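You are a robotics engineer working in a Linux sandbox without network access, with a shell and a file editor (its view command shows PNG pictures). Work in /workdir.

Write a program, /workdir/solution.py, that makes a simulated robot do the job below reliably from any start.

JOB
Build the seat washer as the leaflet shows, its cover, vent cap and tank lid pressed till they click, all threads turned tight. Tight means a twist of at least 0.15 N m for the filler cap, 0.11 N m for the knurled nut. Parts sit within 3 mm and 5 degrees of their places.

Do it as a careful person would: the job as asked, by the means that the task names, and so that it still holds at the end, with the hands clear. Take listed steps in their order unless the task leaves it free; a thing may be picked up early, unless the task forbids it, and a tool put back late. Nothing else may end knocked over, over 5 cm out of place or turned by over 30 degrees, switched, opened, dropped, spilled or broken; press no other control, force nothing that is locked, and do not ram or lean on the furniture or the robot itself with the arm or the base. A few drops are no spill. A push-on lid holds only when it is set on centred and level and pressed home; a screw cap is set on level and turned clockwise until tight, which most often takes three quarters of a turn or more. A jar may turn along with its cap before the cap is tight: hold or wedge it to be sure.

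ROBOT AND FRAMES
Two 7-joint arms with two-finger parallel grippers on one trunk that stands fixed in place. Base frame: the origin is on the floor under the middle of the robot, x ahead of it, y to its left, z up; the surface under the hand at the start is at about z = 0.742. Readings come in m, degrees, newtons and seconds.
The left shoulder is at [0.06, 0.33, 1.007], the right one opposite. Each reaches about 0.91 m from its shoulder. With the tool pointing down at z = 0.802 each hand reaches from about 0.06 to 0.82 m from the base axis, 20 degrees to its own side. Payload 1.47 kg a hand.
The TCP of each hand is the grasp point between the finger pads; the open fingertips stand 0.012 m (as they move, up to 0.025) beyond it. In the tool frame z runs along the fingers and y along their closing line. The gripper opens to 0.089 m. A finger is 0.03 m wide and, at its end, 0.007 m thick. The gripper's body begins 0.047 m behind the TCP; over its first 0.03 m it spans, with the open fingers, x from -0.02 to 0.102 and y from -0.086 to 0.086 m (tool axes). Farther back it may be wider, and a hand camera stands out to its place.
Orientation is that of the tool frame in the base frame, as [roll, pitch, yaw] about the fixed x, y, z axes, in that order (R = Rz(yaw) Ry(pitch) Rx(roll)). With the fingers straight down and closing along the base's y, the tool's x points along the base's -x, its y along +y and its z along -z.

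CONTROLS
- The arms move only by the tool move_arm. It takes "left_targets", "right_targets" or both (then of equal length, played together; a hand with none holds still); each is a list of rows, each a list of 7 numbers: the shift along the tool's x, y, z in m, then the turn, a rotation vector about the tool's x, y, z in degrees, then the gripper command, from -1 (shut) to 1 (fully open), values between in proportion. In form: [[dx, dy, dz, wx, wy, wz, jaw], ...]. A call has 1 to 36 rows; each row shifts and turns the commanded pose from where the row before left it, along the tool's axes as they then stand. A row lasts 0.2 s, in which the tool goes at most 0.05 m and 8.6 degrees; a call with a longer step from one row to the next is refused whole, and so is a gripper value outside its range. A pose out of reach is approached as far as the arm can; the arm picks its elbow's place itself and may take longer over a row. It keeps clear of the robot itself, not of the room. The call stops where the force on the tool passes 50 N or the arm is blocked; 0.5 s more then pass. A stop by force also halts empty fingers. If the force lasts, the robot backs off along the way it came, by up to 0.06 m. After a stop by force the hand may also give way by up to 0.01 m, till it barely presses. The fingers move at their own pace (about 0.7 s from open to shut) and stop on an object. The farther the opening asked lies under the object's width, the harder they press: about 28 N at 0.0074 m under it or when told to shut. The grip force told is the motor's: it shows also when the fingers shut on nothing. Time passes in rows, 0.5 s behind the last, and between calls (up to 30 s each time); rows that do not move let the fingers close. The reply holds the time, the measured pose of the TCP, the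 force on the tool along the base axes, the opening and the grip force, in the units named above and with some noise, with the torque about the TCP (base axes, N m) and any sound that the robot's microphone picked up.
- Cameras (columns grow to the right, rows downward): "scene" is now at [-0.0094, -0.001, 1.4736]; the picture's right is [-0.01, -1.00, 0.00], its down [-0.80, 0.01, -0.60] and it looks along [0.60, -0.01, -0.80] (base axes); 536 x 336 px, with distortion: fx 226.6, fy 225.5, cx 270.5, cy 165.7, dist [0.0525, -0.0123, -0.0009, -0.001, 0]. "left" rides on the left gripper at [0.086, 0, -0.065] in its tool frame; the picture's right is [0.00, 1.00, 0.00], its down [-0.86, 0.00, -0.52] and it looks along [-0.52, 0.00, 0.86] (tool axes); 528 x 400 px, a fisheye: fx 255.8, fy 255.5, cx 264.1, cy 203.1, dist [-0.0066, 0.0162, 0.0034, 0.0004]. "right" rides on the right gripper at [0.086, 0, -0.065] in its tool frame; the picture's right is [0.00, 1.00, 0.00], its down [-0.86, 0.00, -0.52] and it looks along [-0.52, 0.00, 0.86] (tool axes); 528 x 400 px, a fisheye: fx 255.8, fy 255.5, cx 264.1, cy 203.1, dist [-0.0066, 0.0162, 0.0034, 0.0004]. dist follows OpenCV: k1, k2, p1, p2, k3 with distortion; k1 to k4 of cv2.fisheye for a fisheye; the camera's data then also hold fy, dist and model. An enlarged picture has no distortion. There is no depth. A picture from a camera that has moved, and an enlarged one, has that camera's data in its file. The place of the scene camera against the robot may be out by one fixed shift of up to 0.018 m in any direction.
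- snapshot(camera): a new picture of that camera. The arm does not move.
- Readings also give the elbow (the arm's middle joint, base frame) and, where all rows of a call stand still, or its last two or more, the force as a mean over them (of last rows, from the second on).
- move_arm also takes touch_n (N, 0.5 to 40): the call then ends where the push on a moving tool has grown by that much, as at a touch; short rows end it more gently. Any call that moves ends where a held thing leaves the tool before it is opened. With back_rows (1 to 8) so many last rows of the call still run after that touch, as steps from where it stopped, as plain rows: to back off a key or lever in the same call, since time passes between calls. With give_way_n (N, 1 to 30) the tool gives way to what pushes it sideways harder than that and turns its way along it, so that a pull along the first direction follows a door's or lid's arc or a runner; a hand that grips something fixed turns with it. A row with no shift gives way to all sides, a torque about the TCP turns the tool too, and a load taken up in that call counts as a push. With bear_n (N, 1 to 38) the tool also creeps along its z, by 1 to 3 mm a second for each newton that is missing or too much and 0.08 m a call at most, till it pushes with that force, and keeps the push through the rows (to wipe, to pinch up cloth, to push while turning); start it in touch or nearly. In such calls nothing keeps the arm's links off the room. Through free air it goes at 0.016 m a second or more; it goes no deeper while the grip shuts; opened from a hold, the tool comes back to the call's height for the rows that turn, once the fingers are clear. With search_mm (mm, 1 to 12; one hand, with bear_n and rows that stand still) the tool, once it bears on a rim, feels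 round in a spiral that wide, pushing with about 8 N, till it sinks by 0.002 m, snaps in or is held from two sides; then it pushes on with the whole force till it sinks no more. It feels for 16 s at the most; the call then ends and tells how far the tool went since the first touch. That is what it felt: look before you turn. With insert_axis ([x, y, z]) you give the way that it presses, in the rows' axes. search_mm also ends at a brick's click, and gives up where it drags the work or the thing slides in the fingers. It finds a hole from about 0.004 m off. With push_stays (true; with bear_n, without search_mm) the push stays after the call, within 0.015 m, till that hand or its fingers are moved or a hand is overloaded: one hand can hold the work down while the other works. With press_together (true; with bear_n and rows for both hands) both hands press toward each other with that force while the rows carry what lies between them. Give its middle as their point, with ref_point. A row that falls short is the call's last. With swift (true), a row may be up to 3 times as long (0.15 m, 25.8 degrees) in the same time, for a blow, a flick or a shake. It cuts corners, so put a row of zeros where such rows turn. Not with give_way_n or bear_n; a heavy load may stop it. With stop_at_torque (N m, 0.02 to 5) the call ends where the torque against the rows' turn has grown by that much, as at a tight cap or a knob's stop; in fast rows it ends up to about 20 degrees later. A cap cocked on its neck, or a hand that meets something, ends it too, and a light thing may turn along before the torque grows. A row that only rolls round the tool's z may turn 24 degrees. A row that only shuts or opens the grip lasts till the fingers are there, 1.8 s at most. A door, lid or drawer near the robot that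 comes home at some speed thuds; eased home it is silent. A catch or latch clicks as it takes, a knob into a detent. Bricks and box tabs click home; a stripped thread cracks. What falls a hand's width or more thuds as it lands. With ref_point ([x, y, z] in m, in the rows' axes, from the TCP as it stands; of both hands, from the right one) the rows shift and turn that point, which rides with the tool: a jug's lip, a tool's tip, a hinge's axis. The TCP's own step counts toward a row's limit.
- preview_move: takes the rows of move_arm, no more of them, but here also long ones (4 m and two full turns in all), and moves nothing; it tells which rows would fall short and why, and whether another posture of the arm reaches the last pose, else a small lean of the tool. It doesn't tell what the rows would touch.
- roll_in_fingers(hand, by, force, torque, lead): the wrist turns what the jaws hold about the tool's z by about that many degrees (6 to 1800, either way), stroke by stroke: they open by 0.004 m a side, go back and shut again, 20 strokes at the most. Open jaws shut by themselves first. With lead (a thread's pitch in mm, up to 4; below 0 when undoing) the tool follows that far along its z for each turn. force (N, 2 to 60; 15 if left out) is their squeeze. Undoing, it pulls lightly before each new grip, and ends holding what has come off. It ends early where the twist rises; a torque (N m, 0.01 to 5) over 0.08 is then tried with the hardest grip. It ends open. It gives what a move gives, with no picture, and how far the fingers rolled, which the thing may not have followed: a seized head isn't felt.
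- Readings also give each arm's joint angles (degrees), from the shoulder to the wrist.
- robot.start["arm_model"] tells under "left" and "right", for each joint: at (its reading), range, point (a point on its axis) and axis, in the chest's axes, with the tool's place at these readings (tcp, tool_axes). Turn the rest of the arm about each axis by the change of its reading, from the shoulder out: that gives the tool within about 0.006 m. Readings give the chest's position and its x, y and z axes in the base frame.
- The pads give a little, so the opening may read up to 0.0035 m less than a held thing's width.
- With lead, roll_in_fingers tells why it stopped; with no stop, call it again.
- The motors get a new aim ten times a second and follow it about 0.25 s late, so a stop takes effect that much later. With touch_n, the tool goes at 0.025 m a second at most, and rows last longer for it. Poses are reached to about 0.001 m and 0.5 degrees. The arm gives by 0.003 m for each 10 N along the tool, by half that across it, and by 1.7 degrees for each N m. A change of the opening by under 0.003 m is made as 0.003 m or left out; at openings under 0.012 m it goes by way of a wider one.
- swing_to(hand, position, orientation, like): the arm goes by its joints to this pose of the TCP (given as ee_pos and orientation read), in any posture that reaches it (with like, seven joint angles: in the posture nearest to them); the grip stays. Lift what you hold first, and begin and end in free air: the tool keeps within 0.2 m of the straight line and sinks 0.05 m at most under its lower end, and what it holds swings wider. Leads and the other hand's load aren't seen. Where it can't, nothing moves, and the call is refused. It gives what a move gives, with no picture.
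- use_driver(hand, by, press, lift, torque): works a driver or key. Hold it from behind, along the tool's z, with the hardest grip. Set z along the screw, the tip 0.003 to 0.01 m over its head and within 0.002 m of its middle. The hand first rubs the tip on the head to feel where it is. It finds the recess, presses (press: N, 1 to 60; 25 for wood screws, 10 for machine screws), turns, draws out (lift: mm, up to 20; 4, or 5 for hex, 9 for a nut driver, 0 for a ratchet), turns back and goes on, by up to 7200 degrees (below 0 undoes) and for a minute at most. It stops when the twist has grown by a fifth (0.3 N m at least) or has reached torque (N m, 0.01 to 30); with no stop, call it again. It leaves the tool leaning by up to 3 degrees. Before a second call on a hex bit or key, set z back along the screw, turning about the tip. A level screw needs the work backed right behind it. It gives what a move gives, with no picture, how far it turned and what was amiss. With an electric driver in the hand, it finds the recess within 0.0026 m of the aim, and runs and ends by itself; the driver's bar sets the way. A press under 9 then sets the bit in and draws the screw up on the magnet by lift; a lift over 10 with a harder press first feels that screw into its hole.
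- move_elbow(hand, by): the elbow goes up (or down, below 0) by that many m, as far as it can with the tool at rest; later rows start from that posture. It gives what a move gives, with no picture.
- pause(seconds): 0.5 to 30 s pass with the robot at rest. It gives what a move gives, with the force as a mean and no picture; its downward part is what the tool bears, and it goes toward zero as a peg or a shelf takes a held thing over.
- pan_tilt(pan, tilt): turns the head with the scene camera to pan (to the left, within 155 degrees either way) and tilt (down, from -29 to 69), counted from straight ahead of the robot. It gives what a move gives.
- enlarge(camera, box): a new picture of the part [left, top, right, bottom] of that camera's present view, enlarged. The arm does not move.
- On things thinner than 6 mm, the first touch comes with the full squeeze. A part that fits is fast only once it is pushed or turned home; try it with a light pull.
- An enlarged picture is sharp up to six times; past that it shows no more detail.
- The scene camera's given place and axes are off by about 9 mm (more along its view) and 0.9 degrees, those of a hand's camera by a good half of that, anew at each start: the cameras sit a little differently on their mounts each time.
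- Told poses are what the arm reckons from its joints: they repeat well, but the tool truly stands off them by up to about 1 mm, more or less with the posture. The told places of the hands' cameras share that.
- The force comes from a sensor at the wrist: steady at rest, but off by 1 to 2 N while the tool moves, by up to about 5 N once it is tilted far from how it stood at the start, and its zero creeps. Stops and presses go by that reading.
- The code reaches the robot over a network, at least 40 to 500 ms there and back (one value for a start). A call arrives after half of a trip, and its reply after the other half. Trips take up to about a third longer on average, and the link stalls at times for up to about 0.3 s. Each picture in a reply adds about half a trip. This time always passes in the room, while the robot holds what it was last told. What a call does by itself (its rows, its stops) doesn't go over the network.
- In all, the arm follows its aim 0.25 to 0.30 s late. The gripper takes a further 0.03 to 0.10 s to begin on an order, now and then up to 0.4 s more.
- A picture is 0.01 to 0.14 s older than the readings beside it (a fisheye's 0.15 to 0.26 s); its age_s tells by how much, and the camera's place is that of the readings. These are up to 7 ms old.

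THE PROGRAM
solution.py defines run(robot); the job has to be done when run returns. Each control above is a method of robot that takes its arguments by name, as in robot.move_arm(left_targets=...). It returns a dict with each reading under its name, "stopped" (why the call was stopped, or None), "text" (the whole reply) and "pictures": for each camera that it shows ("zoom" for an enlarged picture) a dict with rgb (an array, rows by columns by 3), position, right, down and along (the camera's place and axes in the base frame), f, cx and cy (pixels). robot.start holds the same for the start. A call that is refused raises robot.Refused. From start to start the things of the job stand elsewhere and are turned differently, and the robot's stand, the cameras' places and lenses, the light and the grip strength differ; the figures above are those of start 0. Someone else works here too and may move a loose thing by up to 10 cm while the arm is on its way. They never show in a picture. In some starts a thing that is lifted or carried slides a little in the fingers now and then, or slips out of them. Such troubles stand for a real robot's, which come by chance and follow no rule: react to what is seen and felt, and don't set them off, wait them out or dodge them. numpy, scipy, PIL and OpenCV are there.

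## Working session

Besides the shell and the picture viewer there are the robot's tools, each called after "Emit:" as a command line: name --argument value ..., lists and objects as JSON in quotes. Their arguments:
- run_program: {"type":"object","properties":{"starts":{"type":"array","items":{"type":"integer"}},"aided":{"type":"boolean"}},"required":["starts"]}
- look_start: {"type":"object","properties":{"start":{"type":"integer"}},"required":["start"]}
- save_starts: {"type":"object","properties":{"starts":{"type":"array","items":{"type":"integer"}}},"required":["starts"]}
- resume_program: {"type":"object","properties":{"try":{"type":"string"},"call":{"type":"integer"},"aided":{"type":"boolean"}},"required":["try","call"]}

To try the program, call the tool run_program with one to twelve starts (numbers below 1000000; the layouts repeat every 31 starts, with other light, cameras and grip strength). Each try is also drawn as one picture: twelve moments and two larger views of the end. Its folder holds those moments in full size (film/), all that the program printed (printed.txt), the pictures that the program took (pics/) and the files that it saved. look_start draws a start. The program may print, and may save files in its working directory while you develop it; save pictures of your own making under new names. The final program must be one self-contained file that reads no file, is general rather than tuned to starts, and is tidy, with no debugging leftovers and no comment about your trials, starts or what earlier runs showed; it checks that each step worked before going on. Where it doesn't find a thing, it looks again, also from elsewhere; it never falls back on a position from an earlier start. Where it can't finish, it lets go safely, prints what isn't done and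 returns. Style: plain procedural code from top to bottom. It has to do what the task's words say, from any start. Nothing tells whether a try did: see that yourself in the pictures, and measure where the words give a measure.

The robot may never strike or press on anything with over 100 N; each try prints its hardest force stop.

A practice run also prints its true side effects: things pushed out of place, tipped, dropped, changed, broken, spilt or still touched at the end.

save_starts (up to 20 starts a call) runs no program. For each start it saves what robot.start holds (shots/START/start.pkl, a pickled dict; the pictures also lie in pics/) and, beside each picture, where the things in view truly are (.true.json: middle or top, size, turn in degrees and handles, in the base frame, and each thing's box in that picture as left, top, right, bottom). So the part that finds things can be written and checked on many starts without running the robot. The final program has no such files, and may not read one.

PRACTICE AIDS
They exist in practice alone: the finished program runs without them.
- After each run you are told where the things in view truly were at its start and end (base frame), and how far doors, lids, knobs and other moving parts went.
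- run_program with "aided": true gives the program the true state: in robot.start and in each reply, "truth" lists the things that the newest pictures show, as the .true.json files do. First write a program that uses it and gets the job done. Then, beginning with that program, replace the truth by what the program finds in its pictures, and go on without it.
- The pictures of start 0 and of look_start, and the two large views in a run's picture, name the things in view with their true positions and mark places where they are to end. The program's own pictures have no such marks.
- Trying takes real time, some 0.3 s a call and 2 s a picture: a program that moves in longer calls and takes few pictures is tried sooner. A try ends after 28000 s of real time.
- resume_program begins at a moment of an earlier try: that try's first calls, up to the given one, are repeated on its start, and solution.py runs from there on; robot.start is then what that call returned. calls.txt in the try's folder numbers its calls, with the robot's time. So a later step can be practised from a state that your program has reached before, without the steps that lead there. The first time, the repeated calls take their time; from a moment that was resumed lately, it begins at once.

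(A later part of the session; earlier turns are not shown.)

```bash
cd /workdir && cat src/h_*.py src/i_*.py; cat dev.py; cat build.py; cat lg.py ctx.py sp.py
```

```text
# ---------------------------------------------------------------- making parts fast

# For each part that clicks: the opening of the fingers whose tips press on it, and the height at which they do.
CLICKS = {"cover": (42, 104), "vent": (30, 22), "lid": (4, 27.6)}
# For each thread: its pitch, and the twist to turn it to, which lies well over the one asked for.
THREADS = {"nut": (1.0, 0.15), "cap": (3.0, 0.21)}


def come_over(step, hand, pose, rise, gap):
    """Brings the hand over a pose in the frame of a fitted part, and looks where that part is exactly."""
    goal = leaned(hand, raised(things[step.name]["pose"] @ pose, rise))
    if np.linalg.norm((tool(hand) - goal)[:2, 3]) > 30 or angle_between(tool(hand)[:3, 2], goal[:3, 2]) > 15:
        swing(hand, at_height(hand, goal, HIGH))
    go(hand, goal)
    grip(hand, gap)
    check_seated(step, hand, step.rest)


def click(step):
    """Presses a part home with the fingertips."""
    name, (gap, top) = step.name, CLICKS[step.name]
    presses = np.array([shift(z=top) @ pointing(spin, tilt) @ shift(np.clip(3.5 * tilt, -14, 14), 0, -fingertip(gap))
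                        for spin in range(0, 360, 15) for tilt in range(-16, 17, 4)])
    poses = things[name]["pose"] @ presses
    cost = {hand: costs(hand, poses, gap, bodies(name), poses[0, :3, 3], 30, 4) + [miss(hand, pose) / 60 for pose in poses]
            for hand in SIDE}
    hand = min(SIDE, key=lambda hand: cost[hand].min())
    if not np.isfinite(cost[hand].min()):
        raise Trouble("no hand can press it")
    chosen = presses[cost[hand].argmin()]
    take_turn(hand)
    come_over(step, hand, chosen, 30, gap)
    on_it = things[name]["pose"] @ chosen
    go(hand, raised(on_it, 6), step=12)
    if not move(hand, raised(on_it, -7), step=2, touch_n=4)["stopped"]:
        raise Trouble("the fingertips missed it")
    for force in (22, 30, 38):
        press(hand, -Z, force, 8)
        if "snap" in now["heard"]:
            break
    if "snap" in now["heard"]:
        now["fast"] = name
    go(hand, raised(on_it, 30), step=12)
    if now["fast"] != name:
        things[name]["fitted"] = False
        raise Trouble("it doesn't click")


def strokes_for(name, hand, others, most):
    """The longest clockwise run of holds, 10 degrees apart, in which the hand can turn a part where it sits."""
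    pose, pinch, best = things[name]["pose"], PINCHES[name][0], []
    facing = outward(hand, pose @ hold(pinch, 0, 0)) - bearing(pose[:3, 0])
    for tilt in range(0, 21, 4):
        holds = np.array([hold(pinch, facing + roll, tilt) for roll in range(140, -141, -10)])
        good = (spare_reach(hand, raised(pose @ holds, 8)) > 5) & (room(pose @ holds, pinch.width + 8, others) > 1)
        for first in sorted(range(len(good)), key=lambda k: abs(k + most / 2 - len(good) / 2)):
            count = np.argmin(np.r_[good[first:first + most], False])
            if count > len(best) + 1:
                best = holds[first:first + count]
    return best


def arc(hand, name, end):
    """Poses that lead the hand round a part's axis to the end pose."""
    middle, start = things[name]["pose"], tool(hand)
    roll = roll_between(hand, start, end)
    unrolled = turn(-middle[:3, 2] * roll, middle[:3, 3]) @ end
    shares = np.linspace(0, 1, int(abs(roll) / 19.5) + 2)[1:]
    return [turn(middle[:3, 2] * roll * k, middle[:3, 3]) @ between(hand, start, unrolled, k) for k in shares]


def come_round(step, hand, holds):
    """Brings the open fingers down round a part that sits on its thread."""
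    if len(holds) < 4:
        raise Trouble("there is no room to turn it")
    come_over(step, hand, holds[0], 30, PINCHES[step.name][0].width + 8)
    pose = things[step.name]["pose"] @ holds[0]
    go(hand, leaned(hand, raised(pose, 22)), step=12)
    lower(hand, pose)


def stroke(step, hand, holds, **options):
    """Rolls back round a part, grips it, turns it through the holds and lets go.

    Returns after how many degrees the turn was stopped, if it was.
    """
    name, pinch = step.name, PINCHES[step.name][0]
    start = things[name]["pose"]
    move(hand, *arc(hand, name, start @ holds[0]), bend=21, rest=2, swift=True)
    go(hand, start @ holds[0])
    grip(hand, pinch.width - pinch.squeeze)
    if not holding(hand, pinch):
        raise Trouble("the fingers missed it")
    lead = np.clip(height_over(place_of(step), start), 0, THREADS[name][0] * (len(holds) - 1) / 36)
    stopped = move(hand, *arc(hand, name, start @ shift(z=-lead) @ holds[-1]), **options)["stopped"]
    turned = abs(roll_between(hand, start @ holds[0], tool(hand)))
    things[name]["pose"] = start @ shift(z=-min(lead, THREADS[name][0] * turned / 360))
    grip(hand, pinch.width + 8)
    return turned if stopped else None


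def steady_motor(hand):
    """Pinches the impeller from the side with the other hand, so that the motor can't turn along with the nut.

    Returns the holds in which this hand can turn the nut beside it.
    """
    helper, impeller, pinch = other(hand), things["impeller"]["pose"], PINCHES["impeller"][0]
    toward = bearing(shoulder(helper) - impeller[:3, 3]) - bearing(impeller[:3, 0])
    best = (-np.inf, None, [])
    for aside in range(-60, 61, 10):
        for tilt in (50, 55, 60):
            pose = impeller @ shift(z=4) @ pointing(toward + aside, -tilt) @ shift(12.5, 0, 7 - fingertip(pinch.width))
            free = room(np.array([raised(pose, by) for by in (0, 30, 60)]), pinch.width + LEEWAY, bodies("impeller", "nut")).min()
            if free > 2:
                holds = strokes_for("nut", hand, bodies("nut") + [(hand_shape(pinch.width), pose)], 6)
                merit = 3 * len(holds) - 40 / free - abs(aside) / 20 - abs(tilt - 55) / 5
                if merit > best[0]:
                    best = (merit, pose, holds)
    _, pose, holds = best
    if len(holds) < 4:
        raise Trouble("there is no room to hold the motor")
    take_turn(helper)
    swing(helper, raised(pose, 170))
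    grip(helper, pinch.width + LEEWAY)
    go(helper, raised(pose, 35))
    lower(helper, pose)
    take_hold(helper, pinch)
    return holds


def screw(step):
    """Turns a part that rests on the start of its thread down until it is tight."""
    name, pinch, (pitch, torque) = step.name, PINCHES[step.name][0], THREADS[step.name]
    hand = max(SIDE, key=lambda hand: spare_reach(hand, place_of(step) @ hold(pinch, 0, 0)))
    take_turn(hand)
    holds = strokes_for(name, hand, bodies(name), 29 if name == "nut" else 14)
    come_round(step, hand, holds)
    now["fast"] = name
    if name == "nut":
        turns = np.clip(height_over(place_of(step), things[name]["pose"]) + 2, 0, step.rest + 1) / pitch
        for _ in range(int(np.ceil(turns * 36 / (len(holds) - 1)))):
            stroke(step, hand, holds, bend=21, rest=1, swift=True)
        let_go(hand, pinch)
        holds = steady_motor(hand)
        come_round(step, hand, holds)
    before = None
    for _ in range(40):
        stop = stroke(step, hand, holds, bend=4, stop_at_torque=torque)
        if before is not None and stop is not None and stop < 30:
            break
        before = stop
    else:
        raise Trouble("it doesn't get tight")
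    let_go(hand, pinch)
    check_seated(step, hand, 0)
    if name == "nut":
        park(hand)
        let_go(other(hand), PINCHES["impeller"][0])
# ---------------------------------------------------------------- the job

def clear_hands():
    """Puts down what is held and takes both hands up."""
    held = now["held"]
    if held and holding(held.hand, held.pinch):
        places = [shift(*place) @ turn(Z * bearing(held_pose()[:3, 0])) for place in free_places(held.name, bodies(held.name))]
        on_table = lying(held.start) or held.start[2, 3] < FLOOR + 8
        set_down(next((pose for pose in [held.start] * int(on_table) + places if within_room(pose, 30)), held.start))
    elif held:
        things[held.name]["pose"] = shift(*held_pose()[:2, 3], FLOOR)
        now.update(held=None, lost=held.name)
    for hand in sorted(SIDE, key=lambda hand: -tool(hand)[2, 3]):
        if now["reply"][hand + "_grasp_force"] > 0.5:
            grip(hand, opening(hand) + 10)
        withdraw(hand)
        if tool(other(hand))[2, 3] < FLOOR + HIGH - 10:
            park(hand)


def fit(step):
    """Does one step of the leaflet, starting it afresh when something goes wrong."""
    for attempt in range(7):
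        try:
            clear_hands()
            for name in (now["lost"], None if step.name in things else step.name):
                if name:
                    seek(name)
                if name == step.name:
                    things[name]["fitted"] = now["fast"] == name or sits_right(step, step.rest)
            now["lost"] = None
            if not things[step.name]["fitted"]:
                put_on(step)
            if step.fastening == "click":
                click(step)
            if step.fastening == "thread":
                screw(step)
            return
        except (Trouble, now["robot"].Refused) as trouble:
            print(f"{step.name}: {trouble}")
    raise Trouble(f"the {step.name} can't be fitted")


def run(robot):
    things.clear()
    now.update(robot=robot, reply=robot.start, mount={}, mat={}, told={},
               asked=dict.fromkeys(SIDE, FULLY_OPEN), held=None, lost=None, fast=None, heard="")
    to_do = list(STEPS)
    try:
        for hand in SIDE:
            calibrate(hand)
        survey()
        while to_do:
            fit(to_do[0])
            to_do.pop(0)
    except (Trouble, robot.Refused) as trouble:
        print(f"Giving up: {trouble}.")
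    try:
        clear_hands()
        for hand in SIDE:
            park(hand)
    except (Trouble, robot.Refused) as trouble:
        print(f"The hands aren't parked: {trouble}.")
    print("Not done: " + ", ".join(step.name for step in to_do) if to_do else "The seat washer is built.")

# ================================================================ development hooks
import pickle, time, base64, traceback, os
np.set_printoptions(precision=2, suppress=True, linewidth=170)
DEV = {"calls": 0, "pics": 0, "truth": {}, "items": {}}
LOG = open("log.txt", "w")
def note(*a):
    LOG.write(' '.join(map(str, a)) + '\n'); LOG.flush()
def pstr(T): return '%s tilt %.1f yaw %.1f' % (T[:3, 3].round(2), angle_between(T[:3, 2], Z), bearing(T[:3, 0]))
def dstr(a, b):
    d = inverse(a) @ b
    return 'd%s r%s' % ((b - a)[:3, 3].round(2), turn_of(b @ inverse(a)).round(2))
_call = call
def call(control, **k):
    DEV["calls"] += 1
    try:
        r = _call(control, **k)
    except Exception as e:
        note('#%d' % DEV["calls"], control, 'REFUSED', e); raise
    if r.get("truth"): DEV["truth"] = r["truth"]
    if "clock" in r:
        h = k.get("hand") or ("left" if "left_targets" in k else "right" if "right_targets" in k else DEV.get("hand", "left"))
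        DEV["hand"] = h
        opts = {a: (np.round(b, 2).tolist() if isinstance(b, list) else b) for a, b in k.items() if a not in ("hand", "position", "orientation", "like") and not a.endswith("_targets")}
        extra = {a: b for a, b in r.items() if a not in DEV["keys"] and "joints allow" not in a and not a.startswith("stopped") and "mean force" not in a}
        note('#%d' % DEV["calls"], '%.0fs' % r["clock"], control[:5], h[0].upper(), len(k.get(h + "_targets", "")), opts or '', (np.array(r[h + "_ee_pos"]) * 1000).round(1).tolist(),
             'F', r[h + "_contact_force"], 'Tz', r[h + "_wrist_torque"][2], 'g %.1f' % (r[h + "_finger_gap"] * 1000), r[h + "_grasp_force"],
             ('J%s' % np.round(r[h + "_joint angles"]).astype(int).tolist()) if len(k.get(h + "_targets", "123456789")) > 8 and control != "pause" else '', (r["stopped"] or '').replace("the force on the tool changed by as much as was asked","TOUCH").split("; the commanded")[0], extra or '')
    return r
_enlarged = enlarged
def enlarged(hand, box, rows=None):
    p = _enlarged(hand, box, rows); DEV["pics"] += 1; p["id"] = DEV["calls"]; p["hand"] = hand
    ok, png = cv2.imencode('.png', p["rgb"])
    pickle.dump(dict({k: v for k, v in p.items() if k not in ("tone", "fields", "noise", "rgb")}, png=png, things=pickle.loads(pickle.dumps(things)), truth=DEV["truth"],
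                     now=plain_now()), open("p%04d.pkl" % p["id"], "wb"))
    note('#%d' % DEV["calls"], 'picture', hand)
    return p
def plain_now():
    d = {k: v for k, v in now.items() if k not in ("robot", "reply")}
    if d.get("held"): d["held"] = tuple(tuple(x) if isinstance(x, tuple) else x for x in d["held"])
    return d
def _mark(picture, name):
    if "id" in picture:
        with open("p%04d.pkl" % picture["id"], "ab") as f: pickle.dump((name, things[name]["pose"]), f)
def _mark2(picture, pose):
    if "id" in picture:
        with open("p%04d.pkl" % picture["id"], "ab") as f: pickle.dump(("base", pose), f)
_askew = sight_askew
def sight_askew(picture, name, *a, **k):
    s = _askew(picture, name, *a, **k); note('   askew', name, round(s, 2), pstr(things[name]["pose"])); _mark(picture, name); return s
_sight = sight
def sight(picture, name, *a, **k):
    before = things[name]["pose"]; s = _sight(picture, name, *a, **k)
    note('   sight', name, s if not isinstance(s, float) else round(s, 2), dstr(before, things[name]["pose"]), pstr(things[name]["pose"])); _mark(picture, name)
    return s
_sight_held = sight_held
def sight_held(picture, name, in_hand, *a, **k):
    s = _sight_held(picture, name, in_hand, *a, **k); d = inverse(picture["tool"]) @ things[name]["pose"]
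    note('   held', name, s if not isinstance(s, float) else round(s, 2), dstr(in_hand, d)); _mark(picture, name)
    return s
def checkpoint(tag, **extra):
    note('=== checkpoint', tag, 'call', DEV["calls"])
    pickle.dump(dict(now=plain_now(), things=things, calls=DEV["calls"], extra=extra), open("state_%s.pkl" % tag.replace(' ', '_'), "wb"))
def dev_begin(robot):
    DEV["keys"] = set(robot.start) | {"truth", "taken"}
    DEV["keys"] = {k for k in DEV["keys"] if k.startswith(("left_", "right_", "chest", "head")) or k in ("stopped", "text", "clock", "pictures", "arm_model", "truth")}
    if RESUME:
        s = pickle.loads(base64.b64decode(RESUME)); now.update(s["now"]); things.update(s["things"]); DEV["calls"] = s["calls"]
        now.update(robot=robot, reply=robot.start)
        if now["held"]: now["held"] = Plan(*now["held"])._replace(pinch=Pinch(*now["held"][3]))
        return s["extra"]
TRUE = {"washer base": "base", "clean tank": "clean", "strainer": "strainer", "waste tank": "waste", "float": "float", "motor boot": "boot", "motor": "motor", "impeller": "impeller",
        "foam filter": "foam", "brush nozzle": "nozzle", "filler cap": "cap", "tank lid": "lid", "knurled nut": "nut", "motor cover": "cover", "tank seal": "seal", "vent cap": "vent"}

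DEBUG = True
def true_of(kind, near):
    c = [t for t in DEV["truth"] if TRUE.get(t["name"]) == kind]
    return min(c, key=lambda t: np.linalg.norm(np.array(t["centre"]) * 1000 - near)) if c else None
def true_note(name):
    t = true_of(things[name]["kind"], middle_of(name))
    if t: note('      true-minus-mine', name, (np.array(t["centre"]) * 1000 - middle_of(name)).round(1), 'true', t["centre"], 'tilt', t["tilt"], 'yaw', t["yaw"])
def _wrap(fname, before=None, after=None):
    f = globals()[fname]
    def g(*a, **k):
        if before: before(*a, **k)
        r = f(*a, **k)
        if after: after(r, *a, **k)
        return r
    globals()[fname] = g
def _plan_note(r, step):
    p, final = r
    note('PLAN', p.name, 'final' if final else 'RELAY', '%.0f' % p.cost, p.hand, 'pinch', p.pinch.width, 'tilt %.0f' % angle_between(p.hold[:3, 2], -Z), 'from', p.start[:3, 3].round(), 'roll %.0f' % wrist_roll(p.hand, p.start @ p.hold), 'to', p.goal[:3, 3].round(), 'roll %.0f' % wrist_roll(p.hand, p.goal @ p.hold))
_wrap('plan_step', after=_plan_note)
_wrap('fit', before=lambda step: checkpoint(step.name, first=STEPS.index(step)))
_wrap('search', after=lambda r, P, kind, *a: note('   search', kind, len(P), '%.2f' % r[0], '' if r[1] is None else pstr(r[1])))
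_wrap('see_held', after=lambda r, p: true_note(now["held"].name))
_wrap('sight_loose', after=lambda r, p, name: true_note(name))
_wrap('check_seated', after=lambda r, step, *a: true_note(step.name))
_wrap('press', after=lambda r, *a, **k: now["held"] and note('   pressed', now["held"].name, [dstr(place_of(s, held_pose()), held_pose()) for s in STEPS if s.name == now["held"].name]))
_wrap('stroke', after=lambda r, *a, **k: note('   stroke', r))
_wrap('calibrate', after=lambda r, h: note('mount', h, dstr(CAMERA_MOUNT, now["mount"][h])))
_wrap('search_fallen', after=lambda r, P, kind, middle, *a: note('   fallen', kind, middle.round(), '%.2f' % r[0], '' if r[1] is None else pstr(r[1])))
_wrap('seek', before=lambda name: note('SEEK', name), after=lambda r, name: (note('   sought', name, pstr(things[name]["pose"])), true_note(name)))
_wrap('ease_in', after=lambda r, step, seat: note('   eased', step.name, None if r is None else dstr(seat, r)))
_print = print
def print(*a):
    _print(*a); note('!!!', *a)
_run = run
def run(robot):
    try:
        extra = dev_begin(robot)
        if not RESUME: return _run(robot)
        for step in STEPS[extra["first"]:LAST]: fit(step)
        clear_hands()
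    except Exception as e:
        note(traceback.format_exc()); _print('CRASH', repr(e)[:200])
LAST = 99
"""build.py [exp.py|-] [run_dir tag]   (no arguments: the final program)"""
import glob,sys,base64,pickle
src='\n\n'.join(open(f).read().rstrip('\n')+'\n' for f in sorted(glob.glob('/workdir/src/[a-z]_*.py')))
if len(sys.argv)>1:
    st=None
    if len(sys.argv)>3:
        raw=open(f'/workdir/runs/{sys.argv[2]}/state_{sys.argv[3]}.pkl','rb').read();d=pickle.loads(raw);d['calls']=int(sys.argv[4]) if len(sys.argv)>4 else d['calls'];raw=pickle.dumps(d);st=base64.b64encode(raw).decode();print('resume at call',pickle.loads(raw)['calls'])
    src+='\nRESUME=%r\n'%st+open('/workdir/dev.py').read()
    if sys.argv[1]!='-': src+=open(sys.argv[1]).read()
else:
    src=''.join(l for l in src.splitlines(True) if 'if DEBUG:' not in l)
compile(src,'solution.py','exec');open('/workdir/solution.py','w').write(src);print(src.count('\n'),'lines')
import sys,re
# compact log: lg.py run [from_tag [to_tag]] ; only non-call lines
L=open('/workdir/runs/%s/log.txt'%sys.argv[1]).read().split('\n')
pat=sys.argv[2] if len(sys.argv)>2 else 'PLAN|!!!|held|pressed|seated|Trace|Error'
last=''
for l in L:
    if l.startswith('#'): last=l.split()[0]
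    if re.search(pat,l): print(last if not l.startswith('#') else '',re.sub(r'\s+',' ',l)[:int(sys.argv[3]) if len(sys.argv)>3 else 130])
import sys,re
# ctx.py run pattern before after [nth] [width]
L=open('/workdir/runs/%s/log.txt'%sys.argv[1]).read().split('\n')
k=[i for i,l in enumerate(L) if re.search(sys.argv[2],l)][int(sys.argv[5]) if len(sys.argv)>5 else 0]
for l in L[max(k-int(sys.argv[3]),0):k+int(sys.argv[4])+1]:
    l=re.sub(r'\s+',' ',l);l=re.sub(r"J\[.*?\]|Tz \S+|'insert_axis': \[.*?\]|move_ | \((right|left) hand\)","",l).replace("'","").replace('[ ','[');print(l[:int(sys.argv[6]) if len(sys.argv)>6 else 150])
exec(open('/workdir/dv.py').read())
a=sys.argv
ids=[int(x) for x in a[2].split(',')]
showpics(a[1],ids,cols=int(a[3]) if len(a)>3 else min(3,len(ids)),sc=float(a[4]) if len(a)>4 else 1,dots=not(len(a)>5))
```

```bash
cd /workdir && ls runs | grep ^037; python3 lg.py 037_start40 'PLAN|!!!|SEEK|sought|fallen' 170 | tail -50
```

```text
037_start11
037_start12
037_start15
037_start31
037_start32
037_start33
037_start34
037_start35
037_start37
037_start38
037_start40
037_start6
#28 PLAN first seal RELAY 30 left pinch 25.8 tilt 4 from [761. 333. 742.] roll 29 to [494. 281. 742.] roll -52
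#45 PLAN first seal final 26 left pinch 25.8 tilt 0 from [494. 281. 742.] roll -69 to [679. 151. 766.] roll -27
#65 PLAN second seal final 28 right pinch 25.8 tilt 8 from [469. 213. 742.] roll 7 to [685. -37. 766.] roll 38
#85 PLAN boot final 15 left pinch 42.6 tilt 0 from [491. 82. 742.] roll -60 to [683. 57. 767.] roll -5
#106 PLAN motor final 25 left pinch 35.6 tilt 8 from [588. 343. 742.] roll 14 to [682. 57. 771.] roll 11
#115 !!! motor: it slipped out of the fingers
#116 SEEK motor
#134  fallen motor [595. 344. 800.] 0.87 [587.03 342.41 741.33] tilt 0.4 yaw 0.0
#134  sought motor [587.03 342.41 742. ] tilt 0.0 yaw 0.0
#134 PLAN motor final 25 left pinch 35.6 tilt 8 from [587. 342. 742.] roll 15 to [682. 57. 771.] roll 11
#153 PLAN impeller final 46 left pinch 46.8 tilt 32 from [818. 12. 742.] roll -9 to [684. 56. 829.] roll -6
#172 PLAN nut final 16 left pinch 21.6 tilt 0 from [572. 178. 742.] roll 17 to [682. 57. 840.] roll 40
#181 !!! nut: it slipped out of the fingers
#182 SEEK nut
#200  fallen nut [570. 180. 752.] 0.68 [569.11 179.94 741.75] tilt 0.9 yaw 154.2
#200  sought nut [569.11 179.94 742. ] tilt 0.0 yaw 154.2
#200 PLAN nut final 16 left pinch 21.6 tilt 0 from [569. 180. 742.] roll 21 to [682. 57. 840.] roll 40
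#301 PLAN cover final 22 right pinch 58 tilt 75 from [473. 0. 771.] roll -40 to [682. 56. 767.] roll 22
#307 !!! cover: it lies the other way round
#308 PLAN cover final 18 left pinch 58 tilt 45 from [567. -20. 772.] roll 33 to [682. 56. 767.] roll -94
#315 !!! cover: it lies the other way round
#316 PLAN cover final 22 right pinch 58 tilt 75 from [473. 5. 771.] roll -43 to [682. 56. 767.] roll 22
#347 PLAN foam final 20 left pinch 43.6 tilt 8 from [ 571. -124. 742.] roll 59 to [683. 57. 864.] roll -5
#367 PLAN vent final 14 left pinch 58.4 tilt 8 from [ 532. -209. 742.] roll 4 to [683. 57. 864.] roll 11
#394 PLAN clean final 13 left pinch 32 tilt 0 from [677. 328. 742.] roll -67 to [680. 150. 775.] roll -57
#413 PLAN strainer final 27 left pinch 30.8 tilt 12 from [795. 203. 742.] roll -22 to [681. 151. 874.] roll -13
#432 PLAN cap final 12 left pinch 41.6 tilt 0 from [657. 247. 742.] roll 68 to [681. 150. 878.] roll 3
#509 PLAN waste final 14 right pinch 59 tilt 0 from [ 741. -206. 742.] roll 79 to [685. -39. 776.] roll -24
#520 !!! waste: it slipped out of the fingers
#520 SEEK waste
#538  fallen waste [ 832. -141. 807.] 0.77 [ 873.44 -196.91 774.16] tilt 90.1 yaw 61.6
#538  sought waste [ 873.44 -196.91 771.54] tilt 90.1 yaw 61.6
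#538 PLAN waste final 25 right pinch 9 tilt 30 from [ 873. -197. 772.] roll -10 to [685. -39. 776.] roll -103
#545 !!! waste: the fingers met something
#546 PLAN waste final 25 right pinch 9 tilt 30 from [ 872. -197. 772.] roll -9 to [685. -39. 776.] roll -103
#553 !!! waste: the fingers met something
#554 PLAN waste final 25 right pinch 9 tilt 30 from [ 873. -197. 772.] roll -10 to [685. -39. 776.] roll -103
#561 !!! waste: the fingers met something
#562 PLAN waste final 25 right pinch 9 tilt 30 from [ 873. -197. 772.] roll -10 to [685. -39. 776.] roll -103
#569 !!! waste: the fingers met something
#570 PLAN waste final 25 right pinch 9 tilt 30 from [ 873. -197. 773.] roll -10 to [685. -39. 776.] roll -103
#577 !!! waste: the fingers met something
#578 PLAN waste final 25 right pinch 9 tilt 31 from [ 872. -197. 773.] roll -10 to [685. -39. 776.] roll -103
#585 !!! waste: the fingers met something
#585 !!! Giving up: the waste can't be fitted.
#587 !!! Not done: waste, float, lid, nozzle
```

```bash
cd /workdir && python3 ctx.py 037_start40 'PLAN waste' 0 62 0 190; ls runs/037_start40 | head -20
```

```text
PLAN waste final 14 right pinch 59 tilt 0 from [741. -206. 742.] roll 79 to [685. -39. 776.] roll -24
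#510 1141s swing L 0 [379.5, 499.5, 1041.7] F [-0.1, -0.2, 0.7]  g 50.1 0.0  
#511 1144s swing R 0 [741.7, -205.5, 992.0] F [-0.1, -0.4, 0.0]  g 66.1 0.1  
#512 1146s R 3 [741.4, -205.4, 992.2] F [0.0, -0.2, 0.0]  g 72.8 0.0 
#513 picture right
#514 1149s R 5 [741.2, -206.2, 874.2] F [0.4, 0.1, 0.0]  g 72.8 0.1 
#515 1150s R 5 {touch_n: 5} [741.2, -206.2, 864.5] F [0.3, -0.1, 0.2]  g 72.8 0.0 
#516 picture right
 sight waste 0.94 d[-0.9 0.63 0.24] r[0.21 0. 0.06] [740.49 -205.37 742.24] tilt 0.2 yaw -0.1
 true-minus-mine waste [-0.5 0.6 -0.2] true [0.74, -0.205, 0.79] tilt 0 yaw 180.0
#517 1154s R 9 {touch_n: 5} [740.5, -205.4, 833.3] F [0.2, 0.3, 0.2]  g 72.8 0.1  
#518 1156s R 5 [740.4, -205.4, 833.5] F [-0.1, 0.2, 0.4]  g 58.5 27.3 
#519 1158s R 5 [740.5, -205.8, 863.7] F [0.3, 0.3, -0.9]  g 58.5 27.4 
#520 1160s R 16 [734.8, -189.3, 998.0] F [0.1, 0.2, 0.2]  g 51.2 0.0  stopped in row 5: the held thing left the tool {heard: thud}
!!! waste: it slipped out of the fingers
SEEK waste
#521 1163s swing R 0 [671.8, -188.7, 1016.5] F [-0.1, 0.1, 0.0]  g 50.7 0.0  
#522 1164s R 3 [671.8, -188.5, 1016.9] F [0.1, 0.1, 0.0]  g 88.8 0.1 
#523 picture right
#524 1167s swing R 0 [593.8, -99.4, 1016.8] F [0.3, 0.0, 0.2]  g 88.8 0.0  
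#525 1169s R 3 [592.5, -98.5, 1016.6] F [0.4, 0.1, 0.1]  g 88.8 0.0 
#526 picture right
#527 1172s swing R 0 [672.1, -278.8, 1016.6] F [0.5, 0.5, 0.2]  g 88.8 0.1  
#528 1173s R 3 [672.1, -278.8, 1016.6] F [0.4, 0.3, 0.4]  g 88.8 0.0 
#529 picture right
 search nozzle 1 0.41 [657.22 -249.87 742. ] tilt 0.0 yaw 102.2
#530 1178s swing R 0 [672.0, -142.4, 1016.9] F [0.3, 0.1, 0.1]  g 88.8 0.0  
#531 1180s R 3 [672.0, -140.9, 1017.0] F [0.4, 0.1, 0.2]  g 88.8 0.0 
#532 picture right
#533 1182s swing R 0 [672.4, -51.2, 1016.1] F [0.2, 1.0, 0.1]  g 88.8 0.1  
#534 1184s R 3 [672.2, -51.1, 1015.8] F [0.0, 0.3, 0.2]  g 88.8 0.0 
#535 picture right
#536 1186s swing R 0 [671.7, -231.8, 1016.9] F [0.5, 0.3, 0.2]  g 88.8 0.0  
#537 1187s R 3 [671.6, -231.6, 1016.9] F [0.3, 0.2, 0.2]  g 88.8 0.1 
#538 picture right
 fallen waste [832. -141. 807.] 0.77 [873.44 -196.91 774.16] tilt 90.1 yaw 61.6
 sought waste [873.44 -196.91 771.54] tilt 90.1 yaw 61.6
 true-minus-mine waste [-0.5 -0.3 -0.4] true [0.825, -0.2, 0.771] tilt 90 yaw 3.0
PLAN waste final 25 right pinch 9 tilt 30 from [873. -197. 772.] roll -10 to [685. -39. 776.] roll -103
#539 1220s swing R 0 [774.7, -202.1, 992.3] F [0.7, 0.6, 0.6]  g 88.8 0.1  
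#540 1222s R 3 [774.6, -202.5, 991.5] F [0.8, 0.6, 0.6]  g 22.7 0.0 
#541 picture right
#542 1224s R 5 [774.0, -202.6, 871.7] F [0.9, 0.6, 0.7]  g 22.7 0.0 
#543 1227s R 10 {touch_n: 5} [773.9, -202.4, 834.8] F [0.5, 0.6, 1.1]  g 22.7 0.1  
#544 picture right
 sight waste 0.91 d[-1.37 -0.14 0.6 ] r[0.03 -0.06 0.04] [872.06 -197.05 772.13] tilt 90.2 yaw 53.3
 true-minus-mine waste [0.9 -0.1 -1. ] true [0.825, -0.2, 0.771] tilt 90 yaw 3.0
#545 1230s R 14 {touch_n: 5} [773.1, -202.3, 826.5] F [1.2, 0.9, 1.8]  g 22.7 0.0  stopped in row 5: TOUCH 
!!! waste: the fingers met something
#546 1232s R 7 [772.8, -203.0, 991.5] F [0.8, 0.7, 0.5]  g 22.7 0.0 
PLAN waste final 25 right pinch 9 tilt 30 from [872. -197. 772.] roll -9 to [685. -39. 776.] roll -103
#547 1233s swing R 0 [772.7, -203.0, 992.2] F [0.8, 0.6, 0.6]  g 22.7 0.0  
#548 1234s R 3 [772.7, -203.0, 992.2] F [0.6, 0.4, 0.5]  g 22.7 0.0 
#549 picture right
#550 1237s R 5 [772.5, -202.9, 871.4] F [0.7, 0.5, 0.6]  g 22.7 0.1 
#551 1240s R 10 {touch_n: 5} [773.0, -202.8, 835.1] F [1.0, 0.6, 0.5]  g 22.7 0.0  
#552 picture right
 sight waste 0.91 d[0.78 0.08 0.11] r[-0.12 -0.22 -0.03] [872.85 -196.97 772.24] tilt 90.4 yaw 14.8
 true-minus-mine waste [0.1 -0.2 -0.9] true [0.825, -0.2, 0.771] tilt 90 yaw 3.0
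#553 1242s R 14 {touch_n: 5} [774.0, -202.8, 826.2] F [0.6, 0.6, 1.4]  g 22.7 0.0  stopped in row 5: TOUCH 
!!! waste: the fingers met something
#554 1244s R 7 [773.8, -202.2, 992.3] F [0.8, 0.6, 0.8]  g 22.7 0.0 
PLAN waste final 25 right pinch 9 tilt 30 from [873. -197. 772.] roll -10 to [685. -39. 776.] roll -103
calls.txt
film
film.png
log.txt
p0002.pkl
p0004.pkl
p0006.pkl
p0008.pkl
p0012.pkl
p0015.pkl
p0019.pkl
p0022.pkl
p0025.pkl
p0028.pkl
p0032.pkl
p0035.pkl
p0041.pkl
p0049.pkl
p0052.pkl
p0058.pkl
```

```bash
cd /workdir && python3 ctx.py 037_start35 'PLAN lid' 0 75 0 210
```

```text
PLAN lid final 10 right pinch 16.3 tilt 0 from [597. -305. 742.] roll -20 to [645. -134. 864.] roll -19
#506 1017s swing R 0 [596.8, -305.4, 992.6] F [0.2, -0.1, -0.1]  g 38.4 0.0  
#507 1018s R 3 [597.7, -305.5, 992.6] F [0.3, -0.1, 0.1]  g 30.4 0.0 
#508 picture right
#509 1020s R 5 [597.3, -305.2, 872.1] F [0.3, 0.1, 0.0]  g 30.4 0.0 
#510 1024s R 16 {touch_n: 5} [597.0, -305.1, 802.0] F [0.1, 0.0, 0.5]  g 30.4 0.0  
#511 picture right
 sight lid 0.78 d[3.42 -0.72 1.67] r[-0.12 0.16 -0.15] [600.5 -306.01 743.67] tilt 0.2 yaw 72.6
 true-minus-mine lid [-1.5 2. -1.1] true [0.599, -0.304, 0.756] tilt 0 yaw -107.0
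#512 1026s R 7 {touch_n: 5} [601.2, -306.4, 783.2] F [0.5, -0.1, 0.3]  g 30.4 0.1 
#513 1028s R 5 [601.3, -306.3, 783.4] F [-0.3, 0.0, 2.8]  g 16.0 28.1 
#514 1030s R 5 [601.8, -306.4, 813.6] F [0.4, -0.1, -0.4]  g 16.0 28.3 
#515 1032s R 9 [645.7, -134.0, 938.9] F [0.5, -0.3, -0.1]  g 16.0 28.4  
#516 1034s R 7 {touch_n: 5} [645.7, -133.6, 918.9] F [0.4, 0.1, -0.2]  g 16.0 27.9 
#517 picture right
 washer 0.83 202 d[-0.88 -0.59 0.24] r[-0.28 0.24 -0.4 ] [644.45 -41.62 742.24] tilt 0.4 yaw -90.5
 sight waste 0.88 d[-0.39 1.13 -0.07] r[-0.05 0.65 0.39] [643.38 -134.33 775.33] tilt 1.0 yaw 89.9
 held lid 0.76 d[-4.92 0.34 3.32] r[-0.33 -3.44 0.42]
 true-minus-mine lid [2.1 0.1 1.8] true [0.643, -0.134, 0.891] tilt 1 yaw -90.0
#518 1036s R 3 [648.0, -133.1, 917.3] F [0.4, -0.1, -0.1]  g 16.0 27.7 
#519 1038s R 3 {touch_n: 3} [649.3, -133.1, 910.4] F [0.5, 0.0, 1.3]  g 16.0 28.2 stopped in row 3: TOUCH 
#520 1040s R 6 {bear_n: 10, } [649.8, -133.1, 909.7] F [-1.6, -1.4, 9.5]  g 16.0 28.4 
 pressed lid [d[1.95 0.28 1.07] r[-0.08 -0.95 -0.12]]
#521 1042s R 3 [649.7, -133.2, 910.0] F [0.3, 0.1, 0.2]  g 24.8 0.1 
#522 1043s R 5 [649.0, -133.4, 930.5] F [0.6, -0.1, 0.2]  g 24.8 0.1 
#523 picture right
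 washer 0.88 202 d[0.15 0.18 0.4 ] r[-0.21 0.17 0.01] [644.6 -41.43 742.4 ] tilt 0.3 yaw -90.5
 sight waste 0 d[0. 0. 0.] r[0. -0. -0.] [643.9 -135.31 775.44] tilt 0.3 yaw 89.5
 sight lid 0.79 d[1.38 0.82 -0.3 ] r[0.07 0.79 0.19] [646.25 -133.46 866.13] tilt 1.0 yaw 89.7
 askew lid 0 [646.25 -133.46 866.13] tilt 1.0 yaw 89.7
 seated lid 0.79 d[2.09 1.52 0.7 ] r[0.07 0.79 0.19]
 true-minus-mine lid [2.5 0.4 2.5] true [0.649, -0.133, 0.882] tilt 4 yaw -90.0
#524 1046s R 3 [646.5, -133.3, 948.6] F [0.2, 0.2, 0.1]  g 24.8 0.1 
#525 1047s R 3 [646.5, -133.3, 948.5] F [0.2, 0.1, 0.2]  g 4.0 0.1 
#526 picture right
 washer 0.86 202 d[-0.08 -0.02 0.18] r[-0.23 0.16 0.01] [644.52 -41.45 742.18] tilt 0.3 yaw -90.5
 sight waste 0.89 d[-1.59 1.23 0.11] r[0.54 0.51 -0.45] [642.24 -134.08 775.38] tilt 0.7 yaw 89.1
 sight lid 0.72 d[2.44 0.59 1.59] r[-0.73 0.92 0.24] [646.44 -133.29 867.96] tilt 1.6 yaw 89.3
 askew lid 0 [646.44 -133.29 867.96] tilt 1.6 yaw 89.3
 seated lid 0.72 d[3.15 1.29 2.59] r[-0.73 0.92 0.24]
 true-minus-mine lid [2.2 0.2 0.6] true [0.649, -0.133, 0.882] tilt 4 yaw -90.0
#527 1050s R 4 [647.7, -133.1, 926.6] F [0.1, -0.2, 0.2]  g 4.0 0.0 
#528 1051s R 7 {touch_n: 4} [648.0, -132.7, 921.2] F [0.0, -0.2, 0.9]  g 4.0 0.1 stopped in row 6: TOUCH 
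#529 1054s R 8 {bear_n: 22, } [651.5, -132.1, 920.8] F [-4.9, -2.0, 22.3]  g 2.7 3.5 
#530 1056s R 8 {bear_n: 30, } [652.7, -131.5, 920.8] F [-5.7, -3.1, 29.4]  g 2.7 3.4 
#531 1058s R 8 {bear_n: 38, } [653.7, -131.7, 920.9] F [-7.1, -4.3, 38.6]  g 2.3 2.9 
#532 1059s R 5 [642.8, -133.7, 918.8] F [1.0, 0.0, 0.9]  g 4.0 0.0 stopped in row 5: the held thing left the tool {heard: snap}
#533 1061s R 5 [648.2, -132.8, 950.2] F [0.3, 0.3, 0.0]  g 4.0 0.1 
!!! lid: it doesnt click
#534 1063s R 5 [648.7, -133.2, 1010.3] F [0.3, 0.1, 0.1]  g 4.0 0.1 
PLAN lid final 11 right pinch 16.3 tilt 0 from [647. -133. 868.] roll -19 to [643. -135. 865.] roll -19
#535 1064s swing R 0 [647.2, -133.1, 992.8] F [0.6, -0.1, 0.1]  g 4.0 0.1  
#536 1065s R 3 [647.2, -133.1, 992.4] F [0.6, 0.1, 0.0]  g 30.0 0.0 
#537 picture right
#538 1067s R 4 [646.9, -132.9, 938.6] F [0.5, 0.1, 0.2]  g 30.0 0.0 
#539 1069s R 5 {touch_n: 5} [646.9, -132.9, 929.6] F [0.4, -0.2, 0.2]  g 30.0 0.0 
#540 picture right
 sight lid 0.67 d[-3.08 -0.3 -0.23] r[0.09 0.04 0.93] [643.36 -133.59 867.73] tilt 1.7 yaw 90.2
 askew lid 0.92 [644.81 -133.97 865.91] tilt 1.3 yaw 90.5
 true-minus-mine lid [-1. 0.7 0.7] true [0.644, -0.133, 0.88] tilt 0 yaw -90.0
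#541 1072s R 8 {touch_n: 5} [645.6, -133.9, 905.0] F [0.2, 0.0, 0.4]  g 30.0 0.0 
#542 1074s R 5 [645.6, -133.8, 905.0] F [0.4, 0.4, 0.3]  g 16.0 23.8 
#543 1075s R 5 [646.0, -133.7, 935.5] F [0.4, 0.1, -1.0]  g 16.0 23.8 
#544 1077s R 4 [644.3, -134.7, 939.7] F [0.5, 0.3, -1.2]  g 16.0 24.2 
#545 1079s R 7 {touch_n: 5} [644.1, -134.8, 919.9] F [0.2, -0.3, -1.1]  g 16.0 24.4 
#546 picture right
 washer 0.77 218 d[-0.12 0.07 0.39] r[-0.24 0.23 0.17] [644.4 -41.38 742.39] tilt 0.3 yaw -90.3
 sight waste 0 d[0. 0. 0.] r[-0. 0. 0.] [644.03 -135.24 775.48] tilt 0.3 yaw 89.7
 held lid 0.88 d[-0.05 0.4 0.41] r[-0.86 -0.57 -0.19]
 true-minus-mine lid [-0.6 -0.1 1.2] true [0.643, -0.135, 0.895] tilt 0 yaw -91.0
#547 1081s R 3 [644.3, -134.9, 914.2] F [0.2, 0.0, -1.1]  g 16.0 24.0 
#548 1082s R 3 {touch_n: 3} [644.5, -134.9, 905.9] F [0.2, 0.2, 0.4]  g 16.0 24.0 stopped in row 3: TOUCH 
#549 1084s R 6 {bear_n: 10, } [645.7, -134.0, 904.8] F [0.4, 0.7, 8.6]  g 16.0 24.3 
 pressed lid [d[1.02 0.95 -0.19] r[0.08 0.25 -0.01]]
#550 1086s R 3 [645.4, -134.1, 904.9] F [0.6, -0.1, 0.1]  g 23.9 0.1 
#551 1088s R 5 [645.2, -135.0, 926.9] F [0.4, 0.0, 0.1]  g 23.9 0.0 
```

```bash
cd /workdir && python3 ctx.py 037_start35 '^#551' 0 200 0 190 | grep -v 'picture\|swing' | cut -c1-170 | head -90
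```

```text
#551 1088s R 5 [645.2, -135.0, 926.9] F [0.4, 0.0, 0.1]  g 23.9 0.0 
 washer 0.86 195 d[0.38 0.11 0.62] r[-0.21 0.19 -0.1 ] [644.78 -41.27 742.62] tilt 0.3 yaw -90.4
 sight waste 0.96 d[-0.61 1.06 -0.07] r[-0. 0.6 -0.08] [643.61 -134.08 775.61] tilt 0.8 yaw 89.5
 sight lid 0.97 d[-0.34 -0.23 -0.89] r[-0.72 -0.18 0.32] [645.22 -133.97 865.71] tilt 1.1 yaw 89.8
 seated lid 0.97 d[0.37 -0.22 0.11] r[-0.72 -0.18 0.32]
 true-minus-mine lid [-0.4 0.8 0.9] true [0.645, -0.133, 0.88] tilt 0 yaw -90.0
#553 1090s R 3 [644.9, -133.1, 947.5] F [0.6, -0.1, 0.1]  g 23.9 0.1 
#554 1092s R 3 [644.9, -133.1, 947.4] F [0.5, -0.3, 0.1]  g 4.0 0.0 
 washer 0.89 201 d[-0.05 0.07 0.4 ] r[-0.2 0.23 -0.01] [644.73 -41.21 742.4 ] tilt 0.3 yaw -90.4
 sight waste 0.79 d[-1.63 -0.12 -0.07] r[-0.16 0.33 -0.23] [642.56 -135.21 775.36] tilt 0.7 yaw 89.4
 sight lid 0.96 d[1.29 0.21 -0.3 ] r[-0.17 -0.57 0.19] [645.43 -133.74 866.05] tilt 0.5 yaw 89.5
 seated lid 0.96 d[2. 0.91 0.7 ] r[-0.17 -0.57 0.19]
 true-minus-mine lid [-0.4 0.6 0.6] true [0.645, -0.133, 0.88] tilt 0 yaw -90.0
#556 1094s R 4 [644.6, -133.0, 923.9] F [0.5, 0.2, 0.2]  g 4.0 0.1 
#557 1096s R 7 {touch_n: 4} [645.1, -133.1, 917.8] F [0.0, 0.0, 0.9]  g 4.0 0.1 stopped in row 5: TOUCH 
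#558 1098s R 8 {bear_n: 22, } [645.9, -132.2, 917.5] F [-6.7, -2.1, 21.6]  g 2.7 2.0 
#559 1100s R 8 {bear_n: 30, } [646.1, -132.1, 917.4] F [-10.3, -3.5, 29.3]  g 2.7 2.3 
#560 1102s R 8 {bear_n: 38, } [646.3, -132.1, 917.4] F [-13.4, -4.0, 37.3]  g 2.7 3.0 
#561 1104s R 5 [644.1, -134.8, 919.4] F [0.3, 0.0, -0.1]  g 4.0 0.1 stopped in row 5: the held thing left the tool 
#562 1105s R 5 [645.4, -133.3, 948.2] F [0.3, 0.1, -0.1]  g 4.0 0.1 
!!! lid: it doesnt click
#563 1107s R 5 [645.3, -133.5, 1008.2] F [0.5, 0.3, 0.0]  g 4.0 0.0 
PLAN lid final 11 right pinch 16.3 tilt 0 from [645. -134. 866.] roll -19 to [643. -135. 865.] roll -19
#565 1110s R 3 [645.5, -133.8, 992.4] F [0.4, 0.1, -0.1]  g 30.0 0.0 
#567 1112s R 4 [645.3, -133.7, 936.0] F [0.3, -0.3, 0.2]  g 30.0 0.1 
#568 1113s R 5 {touch_n: 5} [645.8, -133.7, 926.3] F [0.5, 0.3, 0.2]  g 30.0 0.1 
 sight lid 0.88 d[-0.07 -0.72 0.3 ] r[-0. 0.31 0.83] [645.36 -134.46 866.35] tilt 0.6 yaw 90.4
 true-minus-mine lid [-0.4 0.3 0.3] true [0.645, -0.134, 0.88] tilt 0 yaw -90.0
#570 1116s R 7 {touch_n: 5} [645.7, -134.7, 905.6] F [0.5, 0.0, 0.1]  g 30.0 0.0 
#571 1118s R 5 [645.6, -134.6, 905.6] F [0.3, 0.1, 0.1]  g 16.0 27.3 
#572 1119s R 5 [646.0, -135.0, 936.1] F [0.5, 0.1, -1.1]  g 16.0 28.0 
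#573 1120s R 4 [644.1, -133.8, 940.1] F [0.5, 0.1, -1.1]  g 16.0 28.4 
#574 1123s R 7 {touch_n: 5} [644.5, -134.7, 920.0] F [0.5, 0.0, -0.6]  g 16.0 28.1 
 washer 0.79 218 d[0.22 -0.42 0.26] r[-0.25 0.27 0.07] [644.96 -41.62 742.26] tilt 0.4 yaw -90.3
 sight waste 0 d[0. 0. 0.] r[-0. -0. -0.] [644.55 -135.48 775.36] tilt 0.4 yaw 89.7
 held lid 0.83 d[-0.36 0.42 0.83] r[-1.03 -0.93 -0.03]
 true-minus-mine lid [-0.9 0.1 0.7] true [0.643, -0.135, 0.894] tilt 1 yaw -91.0
#576 1125s R 3 [645.1, -135.0, 914.8] F [0.5, -0.2, -1.1]  g 16.0 27.6 
#577 1126s R 3 {touch_n: 3} [645.0, -135.2, 906.3] F [0.5, -0.1, 0.7]  g 16.0 28.1 stopped in row 3: TOUCH 
#578 1128s R 6 {bear_n: 10, } [646.1, -133.9, 905.6] F [0.6, 0.9, 8.6]  g 16.0 27.8 
 pressed lid [d[0.95 1.27 0.15] r[-0.08 0.36 -0.23]]
#579 1130s R 3 [645.9, -134.0, 905.7] F [0.5, 0.0, 0.2]  g 24.8 0.1 
#580 1132s R 5 [644.8, -135.4, 926.9] F [0.3, 0.1, 0.0]  g 24.8 0.0 
 washer 0.85 194 d[-0.34 0.53 0.22] r[-0.2 0.2 -0.09] [644.62 -41.1 742.22] tilt 0.3 yaw -90.4
 sight waste 0.96 d[-0.6 0.59 -0.06] r[-0.06 0.61 -0.15] [643.44 -134.39 775.19] tilt 0.9 yaw 89.4
 sight lid 0.96 d[-0.33 -0.21 -0.74] r[-0.7 -0.13 0.25] [645.11 -134.2 865.44] tilt 1.2 yaw 89.7
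 seated lid 0.96 d[0.38 -0.21 0.26] r[-0.7 -0.13 0.25]
 true-minus-mine lid [-0.3 -0. 1.2] true [0.645, -0.134, 0.88] tilt 0 yaw -91.0
#582 1134s R 3 [645.6, -133.7, 947.8] F [0.2, 0.2, 0.2]  g 24.8 0.0 
#583 1135s R 3 [645.6, -133.7, 947.7] F [0.3, 0.0, 0.2]  g 4.0 0.0 
 washer 0.86 200 d[0.01 -0.41 0.54] r[-0.19 0.24 0.06] [644.63 -41.51 742.54] tilt 0.3 yaw -90.4
 sight waste 0 d[0. 0. 0.] r[-0. 0. -0.] [644.17 -135.4 775.56] tilt 0.3 yaw 89.6
 sight lid 0.96 d[-0.1 0.18 -0.81] r[-0.36 0.23 -0.18] [645.16 -134.22 865.75] tilt 0.7 yaw 89.5
 seated lid 0.96 d[0.61 0.88 0.19] r[-0.36 0.23 -0.18]
 true-minus-mine lid [-0.3 0.1 0.8] true [0.645, -0.134, 0.88] tilt 0 yaw -91.0
#585 1138s R 4 [645.3, -133.8, 924.3] F [0.4, 0.0, 0.0]  g 4.0 0.1 
#586 1140s R 7 {touch_n: 4} [646.2, -133.6, 917.5] F [0.3, 0.2, 0.7]  g 4.0 0.0 stopped in row 7: TOUCH 
#587 1142s R 8 {bear_n: 22, } [646.5, -132.7, 917.3] F [-8.0, -2.2, 22.3]  g 2.3 2.8 
#588 1144s R 8 {bear_n: 30, } [646.7, -132.6, 917.3] F [-11.5, -3.6, 29.5]  g 2.3 2.3 
#589 1146s R 8 {bear_n: 38, } [646.9, -132.5, 917.3] F [-15.3, -4.3, 37.5]  g 2.3 2.5 
#590 1148s R 5 [644.5, -135.2, 919.5] F [0.4, -0.1, 0.3]  g 4.0 0.2 stopped in row 4: the held thing left the tool 
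#591 1149s R 5 [645.4, -133.4, 947.9] F [0.2, -0.1, -0.3]  g 4.0 0.1 
!!! lid: it doesnt click
#592 1151s R 5 [645.7, -133.8, 1007.7] F [0.3, 0.2, 0.1]  g 4.0 0.0 
PLAN lid final 12 right pinch 16.3 tilt 0 from [645. -134. 866.] roll -19 to [645. -135. 866.] roll -19
#594 1153s R 3 [645.7, -133.7, 992.2] F [0.4, 0.1, 0.0]  g 30.0 0.1 
#596 1155s R 4 [645.4, -134.3, 936.4] F [0.1, -0.1, 0.2]  g 30.0 0.1 
#597 1157s R 5 {touch_n: 5} [644.9, -133.9, 926.5] F [0.3, 0.2, 0.2]  g 30.0 0.1 
 sight lid 0.93 d[-0.01 -0.29 -0.19] r[-0.19 0.21 1.02] [645.15 -134.5 865.56] tilt 1.0 yaw 90.5
 true-minus-mine lid [-0.3 0.3 1. ] true [0.645, -0.134, 0.88] tilt 0 yaw -90.0
#599 1159s R 7 {touch_n: 5} [645.2, -134.0, 905.2] F [-0.1, 0.1, 0.3]  g 30.0 0.1 
#600 1161s R 5 [645.3, -134.1, 905.3] F [0.1, -0.2, 0.3]  g 16.0 23.7 
#601 1163s R 5 [645.5, -134.0, 935.2] F [0.0, 0.2, -0.9]  g 16.0 24.1 
#602 1164s R 4 [644.5, -135.0, 940.7] F [0.3, 0.1, -1.1]  g 16.0 24.5 
#603 1166s R 7 {touch_n: 5} [644.7, -134.8, 920.7] F [0.2, 0.0, -1.2]  g 16.0 24.1 
 washer 0.82 210 d[0.46 0.47 0.64] r[-0.21 0.16 0.13] [645.1 -41.05 742.64] tilt 0.3 yaw -90.2
 sight waste 0 d[0. 0. 0.] r[0. -0. 0.] [644.8 -134.92 775.69] tilt 0.3 yaw 89.8
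 held lid 0.91 d[0.05 0.47 -0. ] r[-1.02 -0.44 -0.27]
 true-minus-mine lid [-0.1 -0. 0.6] true [0.645, -0.135, 0.895] tilt 1 yaw -90.0
#605 1168s R 3 [644.3, -134.2, 914.6] F [-0.4, 0.3, -0.8]  g 16.0 24.4 
#606 1170s R 3 {touch_n: 3} [644.9, -134.3, 905.8] F [0.0, 0.2, 0.7]  g 16.0 24.1 stopped in row 3: TOUCH 
#607 1171s R 6 {bear_n: 10, } [645.3, -134.1, 905.2] F [0.1, 0.8, 8.6]  g 16.0 23.9 
 pressed lid [d[0.7 0.43 -0.23] r[-0.21 0.17 -0.1 ]]
#608 1174s R 3 [645.0, -134.2, 905.3] F [0.4, 0.1, 0.1]  g 23.9 0.1 
#609 1175s R 5 [644.3, -135.0, 926.6] F [0.2, 0.3, 0.1]  g 23.9 0.1 
 washer 0.82 194 d[-0.13 -0.22 0.37] r[-0.22 0.2 -0.07] [644.96 -41.27 742.37] tilt 0.3 yaw -90.3
 sight waste 0.68 d[0.27 -0.49 0.03] r[-0.36 -0.28 2.25] [644.85 -135.62 775.46] tilt 0.6 yaw 91.9
 sight lid 0.97 d[0.53 0.53 -0.36] r[-0.04 0.4 -2.22] [645.93 -134.17 866.1 ] tilt 0.7 yaw 89.7
 seated lid 0.97 d[1.23 0.54 0.64] r[-0.04 0.4 -2.22]
 true-minus-mine lid [-1. 0. 0.5] true [0.645, -0.134, 0.88] tilt 0 yaw -91.0
```

```bash
cd /workdir && python3 sp.py 037_start35 511,517,523 3 1
```

```text
(no output)
```

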